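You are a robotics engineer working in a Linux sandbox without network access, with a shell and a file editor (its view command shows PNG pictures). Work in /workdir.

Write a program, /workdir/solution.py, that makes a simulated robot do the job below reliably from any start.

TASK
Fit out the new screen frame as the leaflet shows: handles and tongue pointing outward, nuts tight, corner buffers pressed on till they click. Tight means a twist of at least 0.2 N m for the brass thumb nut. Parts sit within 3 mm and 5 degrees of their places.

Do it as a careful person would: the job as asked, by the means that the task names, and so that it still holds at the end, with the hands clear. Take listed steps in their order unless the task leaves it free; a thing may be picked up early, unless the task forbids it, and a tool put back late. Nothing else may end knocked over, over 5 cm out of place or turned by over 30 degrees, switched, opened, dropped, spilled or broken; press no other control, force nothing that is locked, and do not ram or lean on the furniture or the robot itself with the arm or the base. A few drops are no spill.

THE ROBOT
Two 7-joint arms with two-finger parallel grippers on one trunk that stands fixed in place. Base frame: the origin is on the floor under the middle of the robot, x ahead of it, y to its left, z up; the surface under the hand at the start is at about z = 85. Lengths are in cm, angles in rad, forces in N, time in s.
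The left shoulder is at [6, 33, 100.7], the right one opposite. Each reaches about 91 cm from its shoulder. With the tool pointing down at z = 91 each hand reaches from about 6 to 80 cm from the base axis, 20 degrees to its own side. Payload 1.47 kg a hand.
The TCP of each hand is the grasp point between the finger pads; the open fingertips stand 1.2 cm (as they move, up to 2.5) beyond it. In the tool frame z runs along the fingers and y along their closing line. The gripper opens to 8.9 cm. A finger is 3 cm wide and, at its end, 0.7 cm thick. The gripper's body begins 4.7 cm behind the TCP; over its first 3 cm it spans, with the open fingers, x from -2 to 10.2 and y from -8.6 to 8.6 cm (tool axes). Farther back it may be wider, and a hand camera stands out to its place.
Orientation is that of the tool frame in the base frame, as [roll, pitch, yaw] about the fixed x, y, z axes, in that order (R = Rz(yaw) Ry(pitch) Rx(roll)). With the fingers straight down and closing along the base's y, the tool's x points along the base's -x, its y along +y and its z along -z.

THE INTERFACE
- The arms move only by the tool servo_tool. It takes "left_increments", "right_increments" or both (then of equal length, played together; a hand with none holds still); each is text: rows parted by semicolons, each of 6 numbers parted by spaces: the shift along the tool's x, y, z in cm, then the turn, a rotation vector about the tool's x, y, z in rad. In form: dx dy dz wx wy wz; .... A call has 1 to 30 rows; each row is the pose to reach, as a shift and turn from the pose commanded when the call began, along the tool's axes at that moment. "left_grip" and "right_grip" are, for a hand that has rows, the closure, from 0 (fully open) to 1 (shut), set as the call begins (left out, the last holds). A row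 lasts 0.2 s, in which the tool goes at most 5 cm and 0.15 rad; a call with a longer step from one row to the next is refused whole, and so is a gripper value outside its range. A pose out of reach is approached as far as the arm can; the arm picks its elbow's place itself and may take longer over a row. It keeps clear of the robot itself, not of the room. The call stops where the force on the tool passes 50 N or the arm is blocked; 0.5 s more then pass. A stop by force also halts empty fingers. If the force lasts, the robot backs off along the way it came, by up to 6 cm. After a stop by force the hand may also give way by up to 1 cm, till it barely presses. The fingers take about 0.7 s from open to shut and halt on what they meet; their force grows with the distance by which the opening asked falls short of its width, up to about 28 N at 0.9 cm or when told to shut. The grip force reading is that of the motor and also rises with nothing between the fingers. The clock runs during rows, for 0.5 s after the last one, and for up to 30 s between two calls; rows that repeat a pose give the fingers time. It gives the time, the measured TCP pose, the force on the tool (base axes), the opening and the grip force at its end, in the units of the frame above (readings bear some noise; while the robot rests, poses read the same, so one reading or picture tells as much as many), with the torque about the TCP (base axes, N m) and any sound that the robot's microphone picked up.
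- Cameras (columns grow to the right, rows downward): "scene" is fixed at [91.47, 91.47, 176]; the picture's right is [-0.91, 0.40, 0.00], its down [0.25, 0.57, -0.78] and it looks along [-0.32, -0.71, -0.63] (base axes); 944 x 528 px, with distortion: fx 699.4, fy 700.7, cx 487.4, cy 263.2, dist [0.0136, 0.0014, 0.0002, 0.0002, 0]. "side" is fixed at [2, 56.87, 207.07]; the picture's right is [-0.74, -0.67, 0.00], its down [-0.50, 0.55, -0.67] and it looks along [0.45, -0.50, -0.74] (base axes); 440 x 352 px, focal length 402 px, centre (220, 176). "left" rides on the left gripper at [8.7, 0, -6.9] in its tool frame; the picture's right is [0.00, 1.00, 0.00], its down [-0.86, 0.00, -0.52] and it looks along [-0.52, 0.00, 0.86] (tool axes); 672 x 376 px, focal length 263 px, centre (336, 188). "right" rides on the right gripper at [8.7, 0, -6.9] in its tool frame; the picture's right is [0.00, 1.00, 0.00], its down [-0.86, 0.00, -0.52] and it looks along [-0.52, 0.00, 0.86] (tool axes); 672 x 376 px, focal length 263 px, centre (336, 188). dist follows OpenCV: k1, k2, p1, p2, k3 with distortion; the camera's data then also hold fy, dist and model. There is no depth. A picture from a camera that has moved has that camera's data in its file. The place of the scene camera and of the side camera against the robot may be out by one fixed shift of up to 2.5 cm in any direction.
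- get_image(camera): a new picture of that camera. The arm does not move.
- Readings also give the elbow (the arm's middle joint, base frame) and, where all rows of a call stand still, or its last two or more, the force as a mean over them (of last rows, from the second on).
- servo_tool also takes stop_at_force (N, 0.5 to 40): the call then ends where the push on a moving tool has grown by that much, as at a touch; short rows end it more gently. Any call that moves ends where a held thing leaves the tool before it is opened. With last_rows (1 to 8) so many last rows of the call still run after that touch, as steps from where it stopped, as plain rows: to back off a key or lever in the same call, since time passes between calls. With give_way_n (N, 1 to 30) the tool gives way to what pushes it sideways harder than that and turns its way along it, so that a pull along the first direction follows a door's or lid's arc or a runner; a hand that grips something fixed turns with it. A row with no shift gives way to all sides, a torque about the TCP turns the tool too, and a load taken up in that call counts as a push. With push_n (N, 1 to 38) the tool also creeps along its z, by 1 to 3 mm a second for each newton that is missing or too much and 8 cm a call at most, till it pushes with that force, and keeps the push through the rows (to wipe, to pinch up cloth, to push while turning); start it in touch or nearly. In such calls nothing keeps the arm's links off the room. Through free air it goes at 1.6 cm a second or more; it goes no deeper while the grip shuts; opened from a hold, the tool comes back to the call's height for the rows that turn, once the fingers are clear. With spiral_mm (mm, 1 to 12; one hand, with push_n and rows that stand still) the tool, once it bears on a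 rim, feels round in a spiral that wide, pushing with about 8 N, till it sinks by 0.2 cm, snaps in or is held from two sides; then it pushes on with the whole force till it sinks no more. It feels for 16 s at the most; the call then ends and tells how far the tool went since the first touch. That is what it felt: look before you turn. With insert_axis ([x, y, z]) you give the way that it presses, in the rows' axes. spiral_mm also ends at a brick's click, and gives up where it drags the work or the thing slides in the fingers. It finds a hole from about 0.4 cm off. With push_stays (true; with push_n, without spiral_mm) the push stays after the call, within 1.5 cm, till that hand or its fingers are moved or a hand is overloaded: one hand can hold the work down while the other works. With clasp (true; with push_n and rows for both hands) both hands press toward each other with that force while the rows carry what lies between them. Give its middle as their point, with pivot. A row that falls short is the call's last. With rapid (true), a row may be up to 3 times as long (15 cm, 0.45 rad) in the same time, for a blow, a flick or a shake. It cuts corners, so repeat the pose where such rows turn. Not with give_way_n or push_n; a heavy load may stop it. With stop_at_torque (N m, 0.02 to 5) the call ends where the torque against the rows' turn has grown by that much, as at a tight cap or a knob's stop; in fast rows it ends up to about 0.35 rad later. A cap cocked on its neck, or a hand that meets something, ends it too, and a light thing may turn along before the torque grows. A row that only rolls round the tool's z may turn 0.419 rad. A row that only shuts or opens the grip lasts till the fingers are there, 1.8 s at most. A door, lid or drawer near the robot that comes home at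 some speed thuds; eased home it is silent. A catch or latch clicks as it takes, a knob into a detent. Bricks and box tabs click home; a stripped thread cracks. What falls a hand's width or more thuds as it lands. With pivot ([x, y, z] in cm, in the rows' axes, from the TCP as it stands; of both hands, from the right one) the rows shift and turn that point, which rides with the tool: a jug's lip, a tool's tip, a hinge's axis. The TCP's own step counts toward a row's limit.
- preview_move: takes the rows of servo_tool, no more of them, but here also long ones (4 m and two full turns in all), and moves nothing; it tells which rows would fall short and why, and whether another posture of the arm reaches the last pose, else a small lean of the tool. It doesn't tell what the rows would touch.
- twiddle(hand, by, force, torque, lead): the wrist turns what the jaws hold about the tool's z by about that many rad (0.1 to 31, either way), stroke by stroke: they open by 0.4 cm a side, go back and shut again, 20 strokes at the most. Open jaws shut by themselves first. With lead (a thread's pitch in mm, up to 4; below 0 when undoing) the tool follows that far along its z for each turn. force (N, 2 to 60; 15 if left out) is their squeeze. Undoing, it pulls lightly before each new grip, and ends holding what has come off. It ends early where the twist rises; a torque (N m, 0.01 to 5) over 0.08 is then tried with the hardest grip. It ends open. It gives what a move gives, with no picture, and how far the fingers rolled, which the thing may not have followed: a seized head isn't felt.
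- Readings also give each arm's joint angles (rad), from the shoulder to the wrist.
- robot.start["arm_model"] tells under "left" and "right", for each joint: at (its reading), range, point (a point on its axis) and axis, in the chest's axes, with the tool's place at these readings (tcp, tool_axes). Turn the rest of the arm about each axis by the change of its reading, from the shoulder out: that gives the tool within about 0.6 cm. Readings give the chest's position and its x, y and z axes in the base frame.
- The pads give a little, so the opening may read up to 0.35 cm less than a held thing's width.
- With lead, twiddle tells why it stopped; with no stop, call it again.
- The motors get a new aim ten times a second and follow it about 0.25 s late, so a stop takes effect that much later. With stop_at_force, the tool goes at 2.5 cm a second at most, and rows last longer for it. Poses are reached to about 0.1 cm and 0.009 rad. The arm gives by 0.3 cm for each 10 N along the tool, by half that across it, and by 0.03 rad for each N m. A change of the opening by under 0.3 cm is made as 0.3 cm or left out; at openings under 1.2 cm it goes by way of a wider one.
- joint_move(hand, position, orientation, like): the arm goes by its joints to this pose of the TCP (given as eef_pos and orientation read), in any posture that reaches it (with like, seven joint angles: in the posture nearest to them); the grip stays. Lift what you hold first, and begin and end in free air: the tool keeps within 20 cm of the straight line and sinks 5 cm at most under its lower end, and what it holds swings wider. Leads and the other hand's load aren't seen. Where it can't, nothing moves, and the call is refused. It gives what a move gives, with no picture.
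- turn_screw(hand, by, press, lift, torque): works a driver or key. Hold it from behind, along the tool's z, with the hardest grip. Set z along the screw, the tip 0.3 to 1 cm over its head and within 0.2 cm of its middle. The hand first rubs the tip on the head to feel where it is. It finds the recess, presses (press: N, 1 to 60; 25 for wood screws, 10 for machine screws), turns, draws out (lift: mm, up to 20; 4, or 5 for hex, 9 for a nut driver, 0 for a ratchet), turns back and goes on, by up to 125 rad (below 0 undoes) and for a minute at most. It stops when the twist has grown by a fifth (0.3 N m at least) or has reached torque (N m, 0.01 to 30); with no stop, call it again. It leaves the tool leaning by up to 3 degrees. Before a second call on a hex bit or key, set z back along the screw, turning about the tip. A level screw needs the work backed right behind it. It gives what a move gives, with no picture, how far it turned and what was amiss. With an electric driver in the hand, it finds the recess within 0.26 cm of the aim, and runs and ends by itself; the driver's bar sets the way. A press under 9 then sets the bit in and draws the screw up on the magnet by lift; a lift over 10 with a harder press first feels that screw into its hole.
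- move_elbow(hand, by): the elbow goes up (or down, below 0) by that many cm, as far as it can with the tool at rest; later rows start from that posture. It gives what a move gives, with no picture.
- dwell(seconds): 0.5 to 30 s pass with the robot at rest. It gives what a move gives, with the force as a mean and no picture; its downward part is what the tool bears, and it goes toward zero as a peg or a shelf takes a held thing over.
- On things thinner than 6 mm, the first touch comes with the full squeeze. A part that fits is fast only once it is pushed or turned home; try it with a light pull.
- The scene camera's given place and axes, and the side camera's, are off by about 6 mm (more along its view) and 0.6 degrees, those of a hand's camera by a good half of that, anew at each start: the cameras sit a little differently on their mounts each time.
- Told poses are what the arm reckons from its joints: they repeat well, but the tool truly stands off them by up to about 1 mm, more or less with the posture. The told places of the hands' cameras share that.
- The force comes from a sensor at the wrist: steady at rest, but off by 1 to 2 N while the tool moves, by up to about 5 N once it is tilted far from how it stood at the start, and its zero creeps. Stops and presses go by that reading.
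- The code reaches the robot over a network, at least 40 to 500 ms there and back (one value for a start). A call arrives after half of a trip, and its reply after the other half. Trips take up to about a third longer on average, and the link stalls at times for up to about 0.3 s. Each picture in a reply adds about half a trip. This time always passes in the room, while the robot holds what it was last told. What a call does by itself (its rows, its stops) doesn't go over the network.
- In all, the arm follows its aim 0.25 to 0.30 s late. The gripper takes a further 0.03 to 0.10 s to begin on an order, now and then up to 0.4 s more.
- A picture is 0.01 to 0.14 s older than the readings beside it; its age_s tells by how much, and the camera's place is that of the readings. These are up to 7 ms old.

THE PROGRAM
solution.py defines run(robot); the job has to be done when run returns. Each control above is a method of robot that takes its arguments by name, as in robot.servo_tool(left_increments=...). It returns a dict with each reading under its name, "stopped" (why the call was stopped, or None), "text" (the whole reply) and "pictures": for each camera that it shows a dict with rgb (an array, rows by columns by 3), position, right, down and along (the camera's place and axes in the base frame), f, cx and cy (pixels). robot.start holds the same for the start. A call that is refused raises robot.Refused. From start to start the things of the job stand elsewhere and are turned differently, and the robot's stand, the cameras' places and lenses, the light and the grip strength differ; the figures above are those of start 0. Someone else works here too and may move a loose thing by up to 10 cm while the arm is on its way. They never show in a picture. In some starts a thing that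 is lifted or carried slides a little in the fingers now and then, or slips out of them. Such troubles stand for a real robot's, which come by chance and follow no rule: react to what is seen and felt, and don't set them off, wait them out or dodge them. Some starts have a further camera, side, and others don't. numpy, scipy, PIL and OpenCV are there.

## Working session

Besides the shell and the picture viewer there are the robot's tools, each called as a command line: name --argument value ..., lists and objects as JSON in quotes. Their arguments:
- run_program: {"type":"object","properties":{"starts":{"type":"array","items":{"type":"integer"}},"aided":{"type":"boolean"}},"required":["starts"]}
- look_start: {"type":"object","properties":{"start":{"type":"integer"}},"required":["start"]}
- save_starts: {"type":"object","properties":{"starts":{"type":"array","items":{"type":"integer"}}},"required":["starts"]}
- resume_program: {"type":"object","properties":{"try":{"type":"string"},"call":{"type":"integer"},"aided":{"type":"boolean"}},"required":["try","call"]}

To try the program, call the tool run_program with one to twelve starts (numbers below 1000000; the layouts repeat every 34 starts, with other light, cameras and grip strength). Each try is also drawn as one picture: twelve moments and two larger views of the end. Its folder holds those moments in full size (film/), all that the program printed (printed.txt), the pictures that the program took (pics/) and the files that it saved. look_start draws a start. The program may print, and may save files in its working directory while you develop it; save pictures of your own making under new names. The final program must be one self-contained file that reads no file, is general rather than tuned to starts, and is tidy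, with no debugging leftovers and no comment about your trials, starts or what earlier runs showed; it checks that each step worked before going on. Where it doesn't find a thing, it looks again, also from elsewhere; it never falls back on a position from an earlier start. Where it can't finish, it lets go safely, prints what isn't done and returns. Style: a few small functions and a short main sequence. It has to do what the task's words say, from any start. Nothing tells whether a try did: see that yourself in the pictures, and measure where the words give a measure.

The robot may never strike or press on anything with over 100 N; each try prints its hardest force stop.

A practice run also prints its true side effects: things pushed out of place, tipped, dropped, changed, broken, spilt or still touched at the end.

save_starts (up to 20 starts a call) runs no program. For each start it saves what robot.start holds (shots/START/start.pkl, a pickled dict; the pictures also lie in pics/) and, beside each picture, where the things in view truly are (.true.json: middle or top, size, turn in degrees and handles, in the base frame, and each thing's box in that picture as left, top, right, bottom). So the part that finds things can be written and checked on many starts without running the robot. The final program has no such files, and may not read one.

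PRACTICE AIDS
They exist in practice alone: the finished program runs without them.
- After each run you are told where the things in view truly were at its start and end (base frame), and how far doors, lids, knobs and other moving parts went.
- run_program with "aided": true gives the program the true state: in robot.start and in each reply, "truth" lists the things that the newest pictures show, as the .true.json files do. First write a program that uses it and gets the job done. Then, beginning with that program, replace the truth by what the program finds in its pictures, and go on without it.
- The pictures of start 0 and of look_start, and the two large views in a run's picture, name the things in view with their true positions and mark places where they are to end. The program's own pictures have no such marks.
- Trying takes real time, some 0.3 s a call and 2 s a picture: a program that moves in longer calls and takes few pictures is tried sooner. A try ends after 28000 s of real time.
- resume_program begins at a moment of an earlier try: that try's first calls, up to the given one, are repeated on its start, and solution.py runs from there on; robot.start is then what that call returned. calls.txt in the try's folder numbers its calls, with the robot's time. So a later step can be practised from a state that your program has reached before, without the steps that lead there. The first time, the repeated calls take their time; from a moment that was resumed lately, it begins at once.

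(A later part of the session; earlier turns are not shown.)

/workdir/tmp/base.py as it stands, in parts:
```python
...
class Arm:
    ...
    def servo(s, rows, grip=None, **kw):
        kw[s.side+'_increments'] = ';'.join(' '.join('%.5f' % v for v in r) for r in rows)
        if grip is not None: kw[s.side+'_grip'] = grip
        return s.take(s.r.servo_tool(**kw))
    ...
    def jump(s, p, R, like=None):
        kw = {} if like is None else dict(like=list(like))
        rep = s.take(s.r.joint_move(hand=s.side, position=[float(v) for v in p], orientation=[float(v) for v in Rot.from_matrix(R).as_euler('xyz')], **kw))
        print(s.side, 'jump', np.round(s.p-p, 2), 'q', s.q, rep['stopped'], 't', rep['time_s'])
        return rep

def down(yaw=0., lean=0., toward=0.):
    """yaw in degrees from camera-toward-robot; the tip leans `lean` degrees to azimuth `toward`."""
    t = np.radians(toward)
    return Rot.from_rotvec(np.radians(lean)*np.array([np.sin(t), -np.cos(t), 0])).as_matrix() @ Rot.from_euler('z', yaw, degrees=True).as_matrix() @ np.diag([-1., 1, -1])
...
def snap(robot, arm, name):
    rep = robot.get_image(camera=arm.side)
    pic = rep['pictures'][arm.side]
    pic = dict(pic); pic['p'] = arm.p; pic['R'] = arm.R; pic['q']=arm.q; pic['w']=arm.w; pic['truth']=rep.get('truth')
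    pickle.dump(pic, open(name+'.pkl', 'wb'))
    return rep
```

```bash
cd /workdir; ls -R runs/005_start2 | head -60; head -c 1500 runs/005_start2/printed.txt; cat runs/005_start2/calls.txt | cut -c1-200 | head -30; cat > tmp/mont.py <<'E'
import sys,pickle,cv2,numpy as np
def load(f):
    if f.endswith('.pkl'): return pickle.load(open(f,'rb'))['rgb'][:,:,::-1]
    return cv2.imread(f)
out,cols,sc=sys.argv[1],int(sys.argv[2]),float(sys.argv[3])
ims=[]
for f in sys.argv[4:]:
    im=cv2.resize(load(f),None,fx=sc,fy=sc,interpolation=cv2.INTER_CUBIC if sc>1 else cv2.INTER_AREA)
    cv2.putText(im,f.split('/')[-1][:-4],(3,14),0,0.5,(0,255,255),1)
    ims.append(im)
h=max(i.shape[0] for i in ims);w=max(i.shape[1] for i in ims)
ims=[np.pad(i,((0,h-i.shape[0]),(0,w-i.shape[1]),(0,0))) for i in ims]
while len(ims)%cols: ims.append(ims[0]*0)
cv2.imwrite(out,np.vstack([np.hstack(ims[i:i+cols]) for i in range(0,len(ims),cols)]))
E
python3 tmp/mont.py tmp/a.png 2 1.4 runs/005_start2/a[0-5].pkl;python3 tmp/mont.py tmp/b.png 2 1.4 runs/005_start2/a[67].pkl runs/005_start2/b*.pkl
```

```text
runs/005_start2:
a0.pkl
a1.pkl
a2.pkl
a3.pkl
a4.pkl
a5.pkl
a6.pkl
a7.pkl
b0.pkl
b1.pkl
b2.pkl
calls.txt
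film
film.png
pics
printed.txt
solution.py

runs/005_start2/film:
00_0s.png
01_0s.png
02_5s.png
03_5s.png
04_5s.png
05_12s.png
06_12s.png
07_18s.png
08_18s.png
09_18s.png
10_23s.png
11_23s.png

runs/005_start2/pics:
000_left.json
000_left.png
000_right.json
000_right.png
000_scene.json
000_scene.png
000_side.json
000_side.png
002_left.json
002_left.png
004_left.json
004_left.png
006_left.json
006_left.png
009_left.json
009_left.png
011_left.json
011_left.png
013_left.json
013_left.png
016_left.json
016_left.png
018_left.json
018_left.png
022_right.json
022_right.png
left err [0.02 0.06 0.08] [ 0.001  0.002 -0.   ] q [ 1.054 -0.11  -0.567  1.524 -0.059  1.712 -2.66 ] f [ 0.1  0.3 -0.4] w 8.88 None t 1.3
1.2222177982330322 dict_keys(['stopped', 'text', 'time_s', 'left_eef_pos', 'left_orientation', 'left_wrist_force', 'left_moment', 'left_grip_width', 'left_grasp_force', 'left_joint angles', 'left_elbow', 'right_eef_pos', 'right_orientation', 'right_wrist_force', 'right_moment', 'right_grip_width', 'right_grasp_force', 'right_joint angles', 'right_elbow', "left joints allow a turn about the tool's z of", 'chest position', 'chest axes', 'truth', 'pictures']) [] time_s: 1.3
left_eef_pos: [45.02, 15.06, 118.08]
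left_orientation: [3.141, -0.002, -3.142]
left_wrist_force: [0.1, 0.3, -0.4]
left_moment: [-0.04, 0.01, 0.01]
left_grip_width: 8.88
left_grasp_force: 0.0
left_joint angles: [1.054, -0.11, -0.567, 1.524, -0.059, 1.712, -2.66]
left_elbow: [9.01, 33.4, 130.31]
right_eef_pos: [35.5, -16.55, 117.5]
right_orientation: [3.141, 0.002, 3.14]
right_wrist_force: [-0.4, 0.2, -0.2]
right_moment: [-0.02, -0.05, 0.0]
right_grip_width: 8.88
right_grasp_force: 0.1
right_joint angles: [1.223, -0.48, -0.48, 1.826, -0.22, 1.742, -2.388]
right_elbow: [5.09, -42.7, 128.79]
left joints allow a turn about the tool's z of: [0.349, -5.76]
chest position: [-0.0, 0.01, 100.7]
chest axes: [[1.0, 0.0, 0.0], [0.0, 1.0, 0.0], [0.0, 0.0, 1.0]]
1.2566413879394531 dict_keys(['stopped', 'text', 'taken', 'truth', 'pictures']) taken
left err [ 0.   -0.05 -0.07] [ 0.002  0.01 1.3 s servo_tool
2 1.4 s get_image
3 3.4 s servo_tool
4 3.6 s get_image
5 5.0 s servo_tool
6 5.1 s get_image
7 6.5 s servo_tool
8 6.7 s get_image
9 8.2 s servo_tool
10 8.3 s get_image
11 9.5 s servo_tool
12 9.7 s get_image
13 11.7 s servo_tool
14 11.8 s get_image
15 13.2 s servo_tool
16 13.4 s get_image
17 16.0 s servo_tool
18 18.2 s servo_tool
19 18.4 s get_image
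20 20.8 s servo_tool
21 21.0 s get_image
22 22.4 s servo_tool
23 22.5 s get_image
```

View /workdir/tmp/a.png

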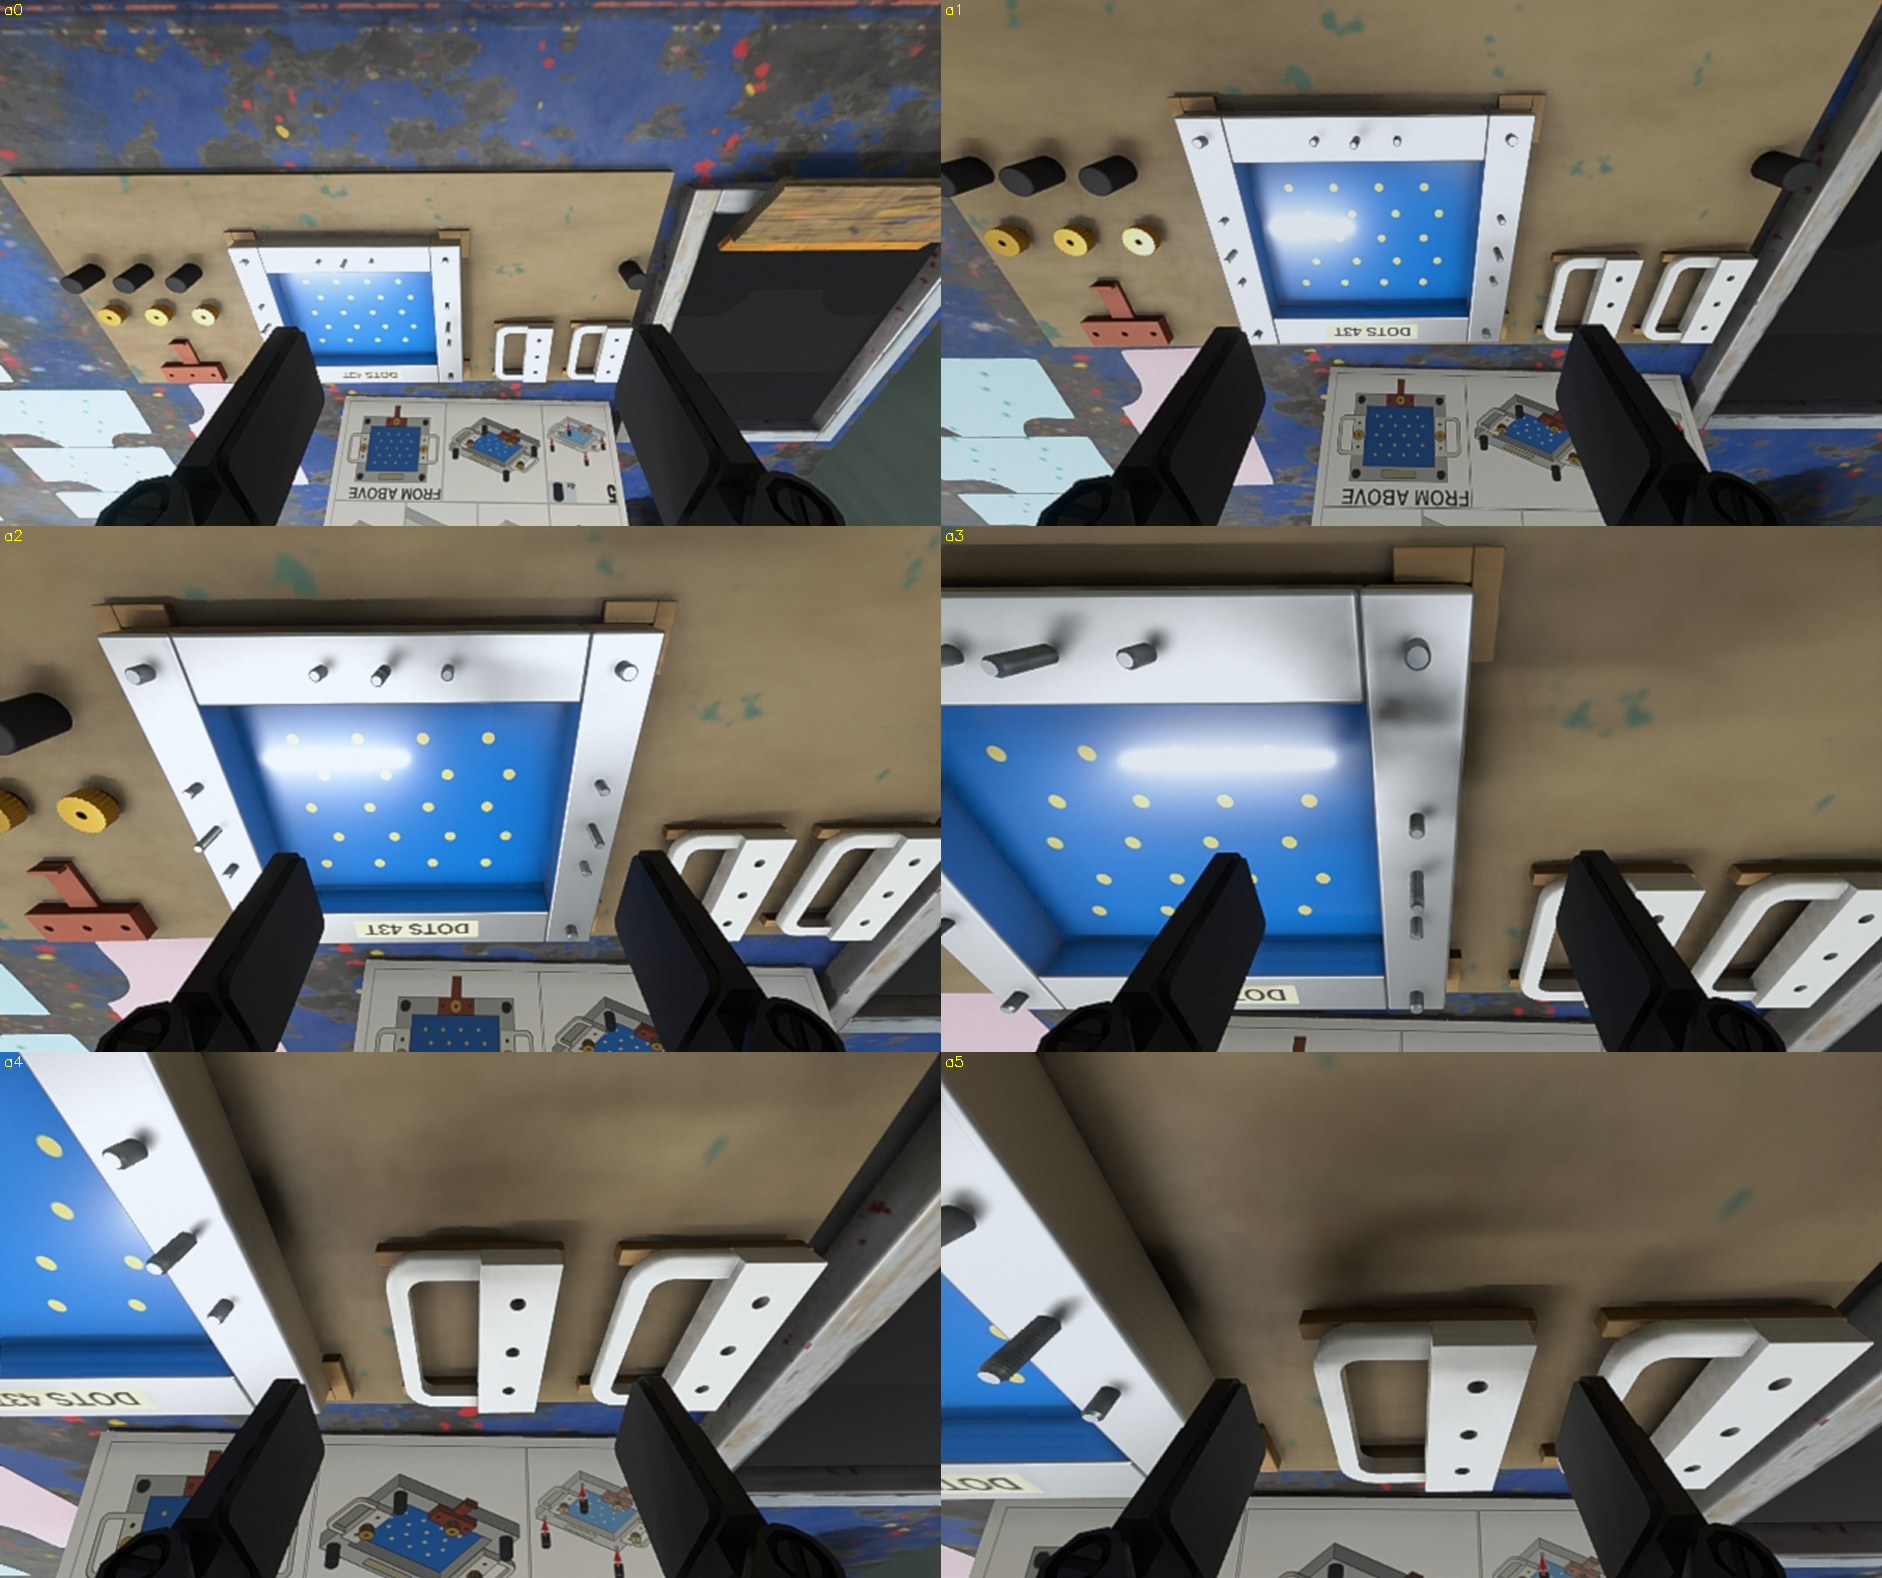

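View /workdir/tmp/b.png

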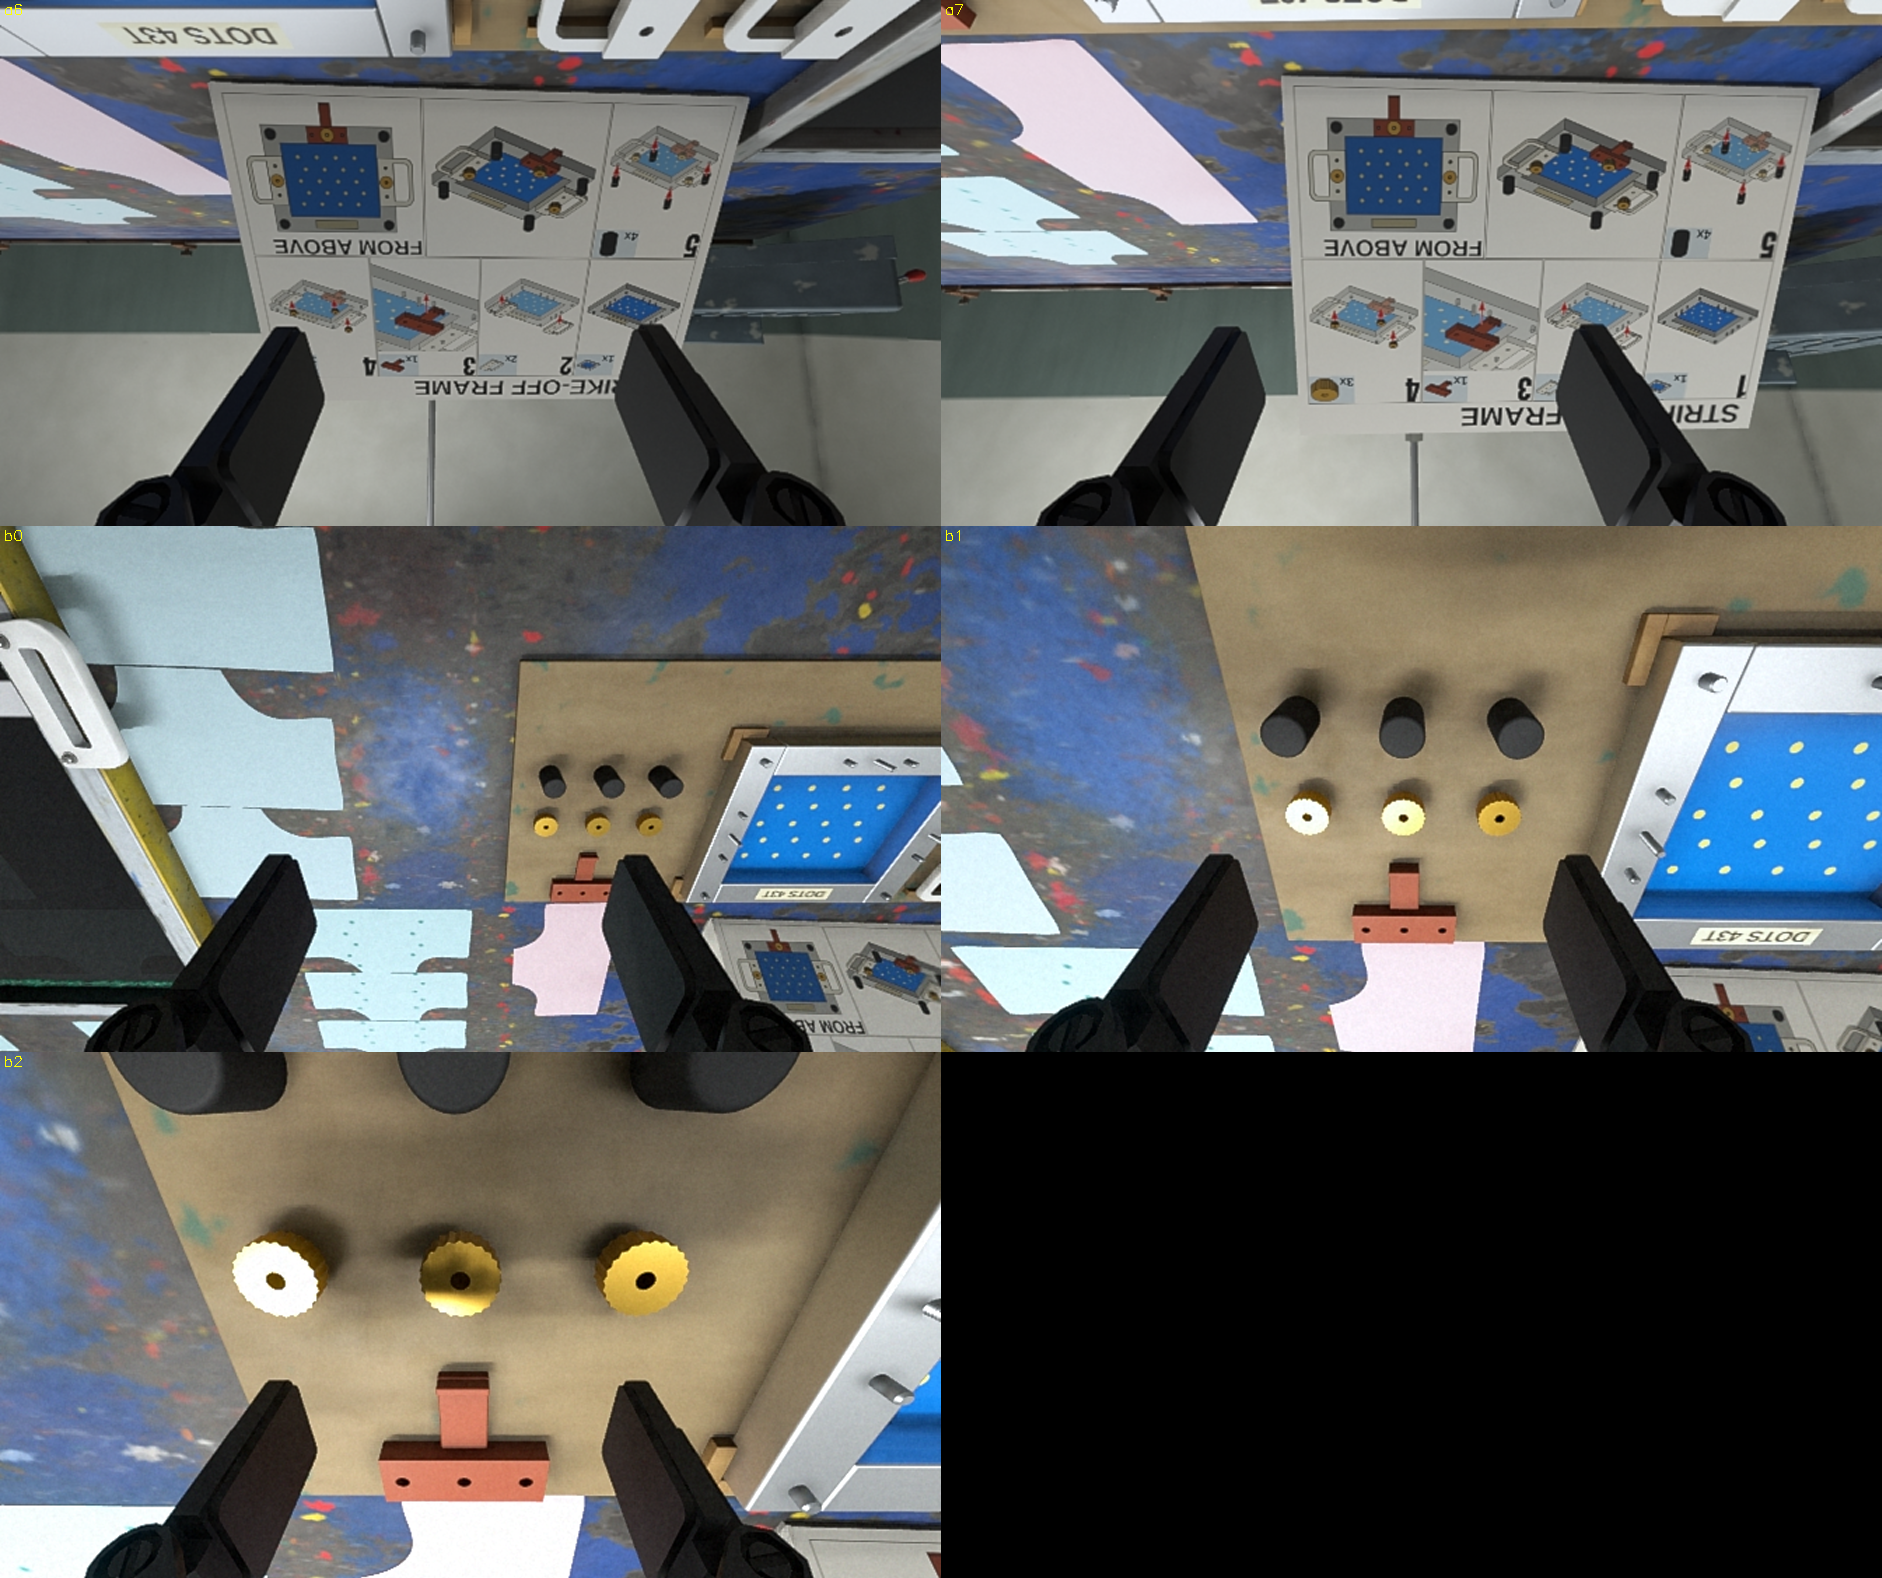

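```bash
cd /workdir; cat > tmp/kin.py <<'E'
import numpy as np
from scipy.spatial.transform import Rotation as Rot
def rot(v):
    a=np.linalg.norm(v)
    if a<1e-12: return np.eye(3)
    x,y,z=v/a; K=np.array([[0,-z,y],[z,0,-x],[-y,x,0]])
    return np.eye(3)+np.sin(a)*K+(1-np.cos(a))*K@K
class Kin:
    def __init__(s,start,side):
        m=start['arm_model'][side]; c=np.array(start['chest position'])
        s.at=np.array(m['at']); s.lim=np.array(m['range']); s.pt=np.array(m['point'])+c; s.ax=np.array(m['axis']); s.tcp=np.array(m['tcp'])+c; s.T=np.array(m['tool_axes']).T
    def fk(s,q):
        R=np.eye(3); t=np.zeros(3); A=[];P=[]
        for i in range(7):
            a=R@s.ax[i]; p=R@s.pt[i]+t; A.append(a);P.append(p)
            D=rot(a*(q[i]-s.at[i])); R=D@R; t=D@(t-p)+p
        p=R@s.tcp+t; A=np.array(A);P=np.array(P)
        return p,R@s.T,np.vstack([np.cross(A,p-P).T/30,A.T]),P
    def ik(s,p,R,q0,it=60):
        q=np.array(q0,float)
        for i in range(it):
            pp,RR,J,P=s.fk(q)
            e=np.r_[(p-pp)/30,Rot.from_matrix(R@RR.T).as_rotvec()]
            if np.abs(e).max()<1e-4: break
            dq=J.T@np.linalg.solve(J@J.T+1e-3*np.eye(6),e)
            q+=dq*min(1,0.5/np.abs(dq).max())
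        return q,np.abs(e).max()
E
cat > tmp/t.py <<'E'
import pickle,sys
sys.path.insert(0,'tmp')
from kin import *; from base import down
np.set_printoptions(precision=2,suppress=True,linewidth=150)
s=pickle.load(open('shots/2/start.pkl','rb'))
for side in ('left','right'):
    k=Kin(s,side)
    p,R,J,P=k.fk(np.zeros(7)); print(side,p,R,P,J[3:].T,sep='\n')
    p,R,J,P=k.fk(np.array([0,0.6,0,1.2,0,1.3,0])); print(p,R,sep='\n')
for side,p,yaw,lean,tw in [('left',(74,22,88),180,0,0),('left',(74,22,88),180,15,0),('left',(74,22,88),0,15,0),('left',(74,32,88),0,15,0),('left',(67.5,12.5,90),0,0,0),('left',(67.5,-10.5,90),180,25,0),('left',(67.5,-10.5,90),180,35,0),('left',(67.5,-10.5,97),180,30,0),('left',(77,12.5,90),180,20,0),('left',(77,12.5,97),180,20,0),('right',(58,12.5,91),0,0,0),('right',(58,1,91),0,0,0),('left',(67,-19,87),180,35,-40)]:
    k=Kin(s,side)
    q,e=k.ik(np.array(p),down(yaw,lean,tw),[0,0.6,0,1.2,0,1.3,0 if yaw else -2.5]); print(side,p,yaw,lean,q,'%.4f'%e)
for i in range(36):
    s=pickle.load(open(f'shots/{i}/start.pkl','rb')); print(i,s['left_joint angles'],s['right_joint angles'])
E
python3 tmp/t.py
```

```text
left
[ -4.1   33.01 188.94]
[[-1. -0. -0.]
 [ 0. -1.  0.]
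 [-0.  0.  1.]]
[[  6.    33.01 100.7 ]
 [  6.    33.01 100.7 ]
 [  6.    33.01 130.  ]
 [ 11.25  33.01 130.  ]
 [  3.5   33.01 164.25]
 [  3.5   33.01 164.25]
 [ -4.1   33.01 173.96]]
[[ 0.  0. -1.]
 [-0.  1.  0.]
 [-0.  0. -1.]
 [-0.  1.  0.]
 [ 0. -0. -1.]
 [ 0.  1. -0.]
 [ 0. -0. -1.]]
[70.62 33.01 97.34]
[[ 1.    0.    0.04]
 [ 0.   -1.   -0.  ]
 [ 0.04  0.   -1.  ]]
right
[ -4.1  -32.99 188.93]
[[-1.  0. -0.]
 [-0. -1. -0.]
 [-0. -0.  1.]]
[[  6.   -32.99 100.7 ]
 [  6.   -32.99 100.7 ]
 [  6.   -32.99 130.  ]
 [ 11.25 -32.99 130.  ]
 [  3.5  -33.   164.25]
 [  3.5  -33.   164.25]
 [ -4.09 -32.99 173.95]]
[[ 0.  0.  1.]
 [-0.  1.  0.]
 [-0.  0.  1.]
 [-0.  1. -0.]
 [-0. -0.  1.]
 [-0.  1.  0.]
 [-0. -0.  1.]]
[ 70.61 -32.98  97.34]
[[ 1.    0.    0.04]
 [ 0.   -1.   -0.  ]
 [ 0.04  0.   -1.  ]]
left (74, 22, 88) 180 0 [ 0.15  0.9   0.03  0.95 -0.02  1.29  0.17] 0.0000
left (74, 22, 88) 180 15 [ 0.17  0.65  0.    1.46 -0.06  0.77  0.21] 0.0001
left (74, 22, 88) 0 15 [ 0.1   0.65  0.09  1.46 -0.14  0.78 -2.89] 0.0001
left (74, 32, 88) 0 15 [-0.06  0.62  0.09  1.52 -0.08  0.75 -3.08] 0.0000
left (67.5, 12.5, 90) 0 0 [ 0.22  0.69  0.15  1.27 -0.1   1.2  -2.77] 0.0000
left (67.5, -10.5, 90) 180 25 [ 0.68  0.84  0.    1.12 -0.36  0.86  0.87] 0.0000
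left (67.5, -10.5, 90) 180 35 [ 0.76  0.76 -0.11  1.32 -0.53  0.64  1.06] 0.0000
left (67.5, -10.5, 97) 180 30 [ 0.69  0.74  0.01  1.13 -0.43  0.9   0.9 ] 0.0000
left (77, 12.5, 90) 180 20 [ 0.31  0.78 -0.01  1.22 -0.13  0.81  0.38] 0.0000
left (77, 12.5, 97) 180 20 [ 0.31  0.74  0.    1.09 -0.13  0.99  0.36] 0.0000
right (58, 12.5, 91) 0 0 [ 0.61  0.93  0.25  0.84 -0.2   1.39 -2.35] 0.0000
right (58, 1, 91) 0 0 [ 0.41  0.57  0.23  1.43 -0.13  1.15 -2.49] 0.0001
left (67, -19, 87) 180 35 [ 0.67  0.92  0.06  1.2  -0.1   0.41  0.76] 0.0000
0 [-0.604, -0.195, -0.112, 1.627, -0.021, 1.707, 2.428] [-0.738, -0.257, -0.023, 1.913, -0.005, 1.485, 2.381]
1 [-0.714, -0.251, -0.017, 1.874, -0.005, 1.518, 2.412] [1.161, -0.48, -0.438, 1.77, -0.204, 1.808, -2.424]
2 [1.094, -0.408, -0.4, 1.876, -0.155, 1.646, -2.429] [1.223, -0.48, -0.482, 1.826, -0.22, 1.742, -2.389]
3 [1.155, -0.401, -0.438, 1.695, -0.171, 1.81, -2.435] [1.236, -0.422, -0.487, 1.667, -0.201, 1.847, -2.41]
4 [0.707, -0.218, -0.084, 1.573, -0.019, 1.787, -2.52] [-0.881, -0.197, 0.099, 1.641, 0.019, 1.698, 2.358]
5 [-0.658, -0.253, -0.065, 1.895, -0.016, 1.501, 2.423] [1.227, -0.496, -0.48, 1.778, -0.229, 1.806, -2.396]
6 [-0.613, -0.248, -0.103, 1.855, -0.024, 1.534, 2.429] [-0.752, -0.232, -0.009, 1.784, -0.003, 1.592, 2.379]
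7 [0.819, -0.428, -0.227, 1.756, -0.096, 1.803, -2.552] [1.218, -0.557, -0.469, 1.838, -0.246, 1.803, -2.388]
8 [0.857, -0.251, -0.211, 1.607, -0.052, 1.78, -2.501] [-0.674, -0.255, -0.077, 1.897, -0.019, 1.497, 2.395]
9 [1.073, -0.377, -0.386, 1.665, -0.143, 1.824, -2.466] [-0.66, -0.213, -0.089, 1.698, -0.017, 1.655, 2.395]
10 [1.075, -0.389, -0.386, 1.707, -0.147, 1.796, -2.459] [-0.618, -0.239, -0.124, 1.808, -0.03, 1.571, 2.405]
11 [0.997, -0.342, -0.319, 1.845, -0.106, 1.623, -2.452] [1.045, -0.335, -0.361, 1.707, -0.119, 1.747, -2.457]
12 [0.815, -0.365, -0.195, 1.876, -0.068, 1.623, -2.512] [-0.641, -0.227, -0.105, 1.752, -0.023, 1.616, 2.398]
13 [0.806, -0.428, -0.215, 1.827, -0.093, 1.733, -2.543] [-0.654, -0.208, -0.093, 1.684, -0.019, 1.665, 2.395]
14 [0.803, -0.328, -0.171, 1.868, -0.056, 1.599, -2.503] [-0.499, -0.248, -0.223, 1.833, -0.054, 1.553, 2.428]
15 [1.073, -0.382, -0.387, 1.695, -0.143, 1.798, -2.461] [1.234, -0.426, -0.485, 1.679, -0.201, 1.838, -2.409]
16 [-0.653, -0.227, -0.07, 1.756, -0.016, 1.613, 2.421] [-0.632, -0.26, -0.113, 1.899, -0.028, 1.496, 2.407]
17 [0.949, -0.442, -0.309, 1.833, -0.133, 1.733, -2.494] [-0.485, -0.218, -0.234, 1.695, -0.051, 1.658, 2.424]
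18 [-0.667, -0.253, -0.059, 1.89, -0.014, 1.504, 2.421] [1.227, -0.475, -0.482, 1.796, -0.216, 1.768, -2.393]
19 [-0.723, -0.237, -0.012, 1.812, -0.002, 1.567, 2.409] [-0.658, -0.239, -0.089, 1.808, -0.021, 1.571, 2.396]
20 [1.021, -0.335, -0.347, 1.665, -0.115, 1.792, -2.475] [1.145, -0.41, -0.431, 1.703, -0.173, 1.812, -2.436]
21 [-0.768, -0.197, 0.028, 1.648, 0.005, 1.693, 2.4] [-0.539, -0.251, -0.188, 1.85, -0.047, 1.538, 2.421]
22 [1.307, -0.449, -0.529, 1.684, -0.229, 1.845, -2.381] [1.042, -0.319, -0.358, 1.653, -0.112, 1.784, -2.464]
23 [0.812, -0.396, -0.218, 1.696, -0.086, 1.831, -2.557] [-0.614, -0.237, -0.126, 1.792, -0.03, 1.583, 2.405]
24 [-0.719, -0.236, -0.014, 1.798, -0.003, 1.58, 2.409] [-0.641, -0.218, -0.105, 1.712, -0.021, 1.644, 2.398]
25 [1.059, -0.412, -0.377, 1.735, -0.152, 1.789, -2.463] [-0.745, -0.248, -0.016, 1.874, -0.002, 1.517, 2.381]
26 [-0.66, -0.234, -0.063, 1.784, -0.014, 1.59, 2.421] [-0.63, -0.251, -0.113, 1.873, -0.028, 1.518, 2.403]
27 [-0.646, -0.255, -0.077, 1.901, -0.019, 1.496, 2.424] [-0.667, -0.211, -0.084, 1.686, -0.017, 1.663, 2.393]
28 [0.831, -0.333, -0.188, 1.972, -0.063, 1.499, -2.485] [1.0, -0.354, -0.332, 1.712, -0.115, 1.766, -2.477]
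29 [1.086, -0.449, -0.394, 1.761, -0.171, 1.796, -2.454] [-0.604, -0.213, -0.134, 1.693, -0.028, 1.66, 2.403]
30 [1.503, -0.501, -0.808, 1.758, -0.36, 1.737, -2.443] [-0.618, -0.241, -0.124, 1.81, -0.03, 1.569, 2.403]
31 [0.997, -0.339, -0.33, 1.674, -0.11, 1.787, -2.48] [-0.412, -0.244, -0.293, 1.784, -0.07, 1.593, 2.443]
32 [1.007, -0.349, -0.328, 1.937, -0.11, 1.534, -2.44] [1.157, -0.485, -0.435, 1.719, -0.208, 1.864, -2.433]
33 [-0.614, -0.248, -0.101, 1.852, -0.024, 1.536, 2.429] [1.23, -0.442, -0.483, 1.752, -0.204, 1.78, -2.398]
34 [0.949, -0.386, -0.304, 1.709, -0.117, 1.803, -2.503] [-0.641, -0.232, -0.103, 1.772, -0.024, 1.6, 2.398]
35 [0.951, -0.473, -0.314, 1.869, -0.141, 1.724, -2.492] [-0.641, -0.243, -0.103, 1.829, -0.024, 1.553, 2.402]
```

```bash
cd /workdir; cat tmp/base.py tmp/kin.py > tmp/lib0.py; cat >> tmp/lib0.py <<'E'
def view(target, R, d):
    return np.array(target) - R @ (np.array([8.7,0,-6.9]) + d*np.array([-0.40,0,0.9165]))
def goto(robot, A, p, R):
    k=Kin(robot.start, A.side); best=None
    sh=k.pt[0]; az=np.arctan2(p[1]-sh[1],p[0]-sh[0])*k.ax[0][2]
    for q7 in (-2,0,2):
        q,e=k.ik(np.array(p,float),R,[az,0.4,0,1.3,0,1.2,q7])
        if e<1e-3 and np.all(q>k.lim[:,0]+.05) and np.all(q<k.lim[:,1]-.05):
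            c=abs(q[2])+abs(q[4])
            if best is None or c<best[0]: best=(c,q)
    if best is None: print('no ik',p); return False
    t=time.time()
    try: A.jump(p,R,best[1])
    except robot.Refused as ex: print('refused',ex); return False
    print('   want',np.round(best[1],2),'real',round(time.time()-t,1))
    return True
E
cat tmp/lib0.py > solution.py; cat >> solution.py <<'E'
def run(robot):
    L, R = Arm(robot, 'left'), Arm(robot, 'right')
    F=[67.5,1,87]
    goto(robot,R,[35,-45,115],down(180))
    for i,(yaw,lean,tw,d) in enumerate([(0,0,0,24),(0,-20,0,22),(45,0,0,22),(90,0,0,22),(90,15,-60,22),(135,25,-30,24),(180,35,-30,24),(180,50,-20,24),(-135,30,-30,24),(-90,25,-30,24),(0,0,0,17)]):
        Rm=down(yaw,lean,tw)
        if goto(robot,L,view(F,Rm,d),Rm): snap(robot,L,'L%02d'%i)
    for i,(yaw,lean,tw,d) in enumerate([(0,0,0,15),(60,0,0,15),(120,25,0,17),(-90,15,0,17)]):
        Rm=down(yaw,lean,tw)
        if goto(robot,L,view([74,23,88],Rm,d),Rm): snap(robot,L,'H%02d'%i)
    goto(robot,L,[45,25,112],down(90))
    goto(robot,L,[52,15,100],down(90))
    for g in (0,0.3,0.6,0.75,1.0):
        L.servo([np.zeros(6)],g); print(g,L.w,L.rep['left_grasp_force']); snap(robot,L,'G%03d'%(g*100))
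    goto(robot,L,[35,45,115],down(180))
    for i,(yaw,lean,tw,d) in enumerate([(0,0,0,24),(0,-20,0,22),(-45,0,0,22),(-90,0,0,22),(-135,25,30,24),(180,35,30,24),(90,25,30,24)]):
        Rm=down(yaw,lean,tw)
        if goto(robot,R,view(F,Rm,d),Rm): snap(robot,R,'R%02d'%i)
    for i,(yaw,lean,tw,d) in enumerate([(0,0,0,15),(-60,0,0,15),(-120,25,0,17),(90,15,0,15),(90,40,-90,18)]):
        Rm=down(yaw,lean,tw)
        if goto(robot,R,view([73,-25,87],Rm,d),Rm): snap(robot,R,'T%02d'%i)
E
```

```text
(no output)
```

run_program --starts '[3]'

```text
start 3: the program ran to its end; ended at 60 s after 42 calls; force stops 0; side effects: none; picture: runs/006_start3/film.png
truly, at the start (base frame, cm): screen handle middle [74.0, 32.5, 87.6], turned -90.0 degrees; screen handle middle [74.0, 22.2, 87.6], turned -90.0 degrees; register tongue middle [75.8, -25.0, 86.8], turned 180.0 degrees; brass thumb nut middle [67.0, -19.0, 87.0], turned -90.0 degrees; brass thumb nut middle [67.0, -25.0, 87.0], turned -90.0 degrees; brass thumb nut middle [67.0, -31.0, 87.0], turned -90.0 degrees; corner buffer middle [61.0, 34.5, 87.8], turned -90.0 degrees; corner buffer middle [61.0, -19.0, 87.8], turned -90.0 degrees; corner buffer middle [61.0, -25.0, 87.8], turned -90.0 degrees; corner buffer middle [61.0, -31.0, 87.8], turned -90.0 degrees
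truly, at the end (base frame, cm): screen handle middle [74.0, 32.5, 87.6], turned -90.0 degrees; screen handle middle [74.0, 22.2, 87.6], turned -90.0 degrees; register tongue middle [75.8, -25.0, 86.8], turned 180.0 degrees; brass thumb nut middle [67.0, -19.0, 87.0], turned -90.0 degrees; brass thumb nut middle [67.0, -25.0, 87.0], turned -90.0 degrees; brass thumb nut middle [67.0, -31.0, 87.0], turned -90.0 degrees; corner buffer middle [61.0, 34.5, 87.8], turned -90.0 degrees; corner buffer middle [61.0, -19.0, 87.8], turned -90.0 degrees; corner buffer middle [61.0, -25.0, 87.8], turned -90.0 degrees; corner buffer middle [61.0, -31.0, 87.8], turned -90.0 degrees; new screen frame middle [67.5, 1.0, 88.3], turned -90.0 degrees; screen parts board middle [65.0, 1.0, 86.0], turned -90.0 degrees; fabric panel middle [97.0, -24.2, 85.0], its own corners [[82.7, -28.9, 85.0], [111.5, -27.9, 85.0], [111.2, -16.9, 85.0], [82.3, -17.9, 85.0]], 100% lying open; small squeegee middle [53.7, 57.0, 88.4], turned -90.0 degrees; dotted fabric panel middle [90.5, -53.3, 85.0], its own corners [[83.9, -39.5, 85.0], [83.7, -66.7, 85.0], [94.7, -67.2, 85.0], [94.7, -40.1, 85.0]], 100% lying open; screen leaflet middle [95.3, 15.1, 98.3], turned -95.0 degrees
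truly, parts that move: first near register stop slides from -40 (shut) to 40 (open) mm: 0 at the start, 0 to 0 on the way, 0 at the end
 [ 0.5   0.09 -0.12  2.18 -1.57  0.01  1.94] real 3.3
left jump [ 0.03 -0.02  0.  ] q [0.401 0.159 0.054 1.955 0.056 0.506 1.194] None t 15.3
   want [0.37 0.16 0.09 1.95 0.04 0.51 1.21] real 2.8
left jump [ 0.06 -0.03 -0.  ] q [ 0.487  0.215 -0.033  1.824  0.058  0.674  1.986] None t 17.3
   want [0.45 0.21 0.01 1.83 0.04 0.67 2.  ] real 1.9
no ik [69.4     1.     95.6805]
no ik [76.7    23.     94.8475]
no ik [75.35       25.33826859 94.8475    ]
left jump [-0.03  0.01 -0.09] q [ 0.234  0.311 -0.099  1.845 -0.054  0.555 -0.86 ] None t 21.7
   want [ 0.29  0.31 -0.16  1.84 -0.03  0.56 -0.88] real 4.7
left jump [-0.03 -0.04 -0.  ] q [ 0.202  0.494 -0.009  1.463 -0.061  0.93   1.796] None t 25.7
   want [ 0.18  0.5   0.02  1.46 -0.07  0.93  1.8 ] real 4.9
left jump [-0.02 -0.01  0.01] q [ 0.227 -0.257 -0.021  1.871 -0.003  1.527 -1.367] None t 30.3
   want [ 0.26 -0.26 -0.05  1.87 -0.01  1.53 -1.36] real 5.7
left jump [0.02 0.   0.03] q [ 0.297  0.061  0.077  1.874 -0.003  1.206 -1.197] None t 32.3
   want [ 0.47  0.06 -0.09  1.87  0.01  1.21 -1.2 ] real 3.0
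0 8.89 0.1
0.3 6.2 0.0
0.6 3.61 0.1
0.75 2.2 0.0
1.0 0.0 22.3
left jump [-0.06  0.02  0.04] q [-0.394 -0.508  0.     1.986  0.002  1.662 -0.391] None t 41.1
   want [-0.41 -0.51  0.02  1.99  0.01  1.66 -0.4 ] real 2.7
no ik [ 66.6     1.    102.096]
no ik [71.9422439   1.         99.49734524]
no ik [ 67.42928932   1.07071068 100.263     ]
no ik [ 67.5     1.1   100.263]
right jump [ 0.01  0.06 -0.01] q [ 0.456  0.278  0.056  1.721 -0.014  0.712 -0.269] None t 43.4
   want [ 0.47  0.27  0.03  1.73 -0.    0.7  -0.28] real 4.1
right jump [ 0.04 -0.02  0.02] q [ 0.522  0.145 -0.028  2.033  0.066  0.358  0.44 ] None t 45.2
   want [ 0.53  0.14 -0.03  2.04  0.06  0.35  0.44] real 2.9
right jump [-0.02 -0.01 -0.04] q [ 4.890e-01  2.390e-01 -2.000e-03  1.794e+00  2.400e-02  6.700e-01
  2.044e+00] None t 48.1
   want [ 0.49  0.24 -0.    1.79  0.03  0.67  2.04] real 3.0
no ik [ 75.7    -25.      93.8475]
right jump [ 0.02  0.06 -0.03] q [ 0.044  0.892  0.087  0.803 -0.065  1.449 -1.991] None t 53.7
   want [ 0.08  0.89  0.    0.81 -0.    1.44 -2.01] real 6.4
right jump [-0.    0.01  0.04] q [ 0.283  0.286 -0.183  1.915  0.     0.511 -0.929] None t 56.0
   want [ 0.24  0.29 -0.14  1.91 -0.02  0.51 -0.92] real 2.9
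right jump [ 0.05  0.06 -0.04] q [ 0.176  0.492  0.     1.548 -0.065  0.846  1.78 ] None t 60.1
   want [ 0.16  0.49  0.02  1.55 -0.07  0.84  1.79] real 6.2
no ik [ 73.         -17.68210065  93.38754711]
```

```bash
cd /workdir; ls runs/006_start3; python3 tmp/mont.py tmp/a.png 3 0.95 runs/006_start3/[LR]*.pkl runs/006_start3/G{030,060,075,100}.pkl; python3 tmp/mont.py tmp/b.png 2 1.4 runs/006_start3/[HT]*.pkl
```

```text
G000.pkl
G030.pkl
G060.pkl
G075.pkl
G100.pkl
H02.pkl
H03.pkl
L04.pkl
L05.pkl
L06.pkl
L07.pkl
L08.pkl
L09.pkl
R04.pkl
R05.pkl
R06.pkl
T01.pkl
T02.pkl
T03.pkl
calls.txt
film
film.png
pics
printed.txt
solution.py
```

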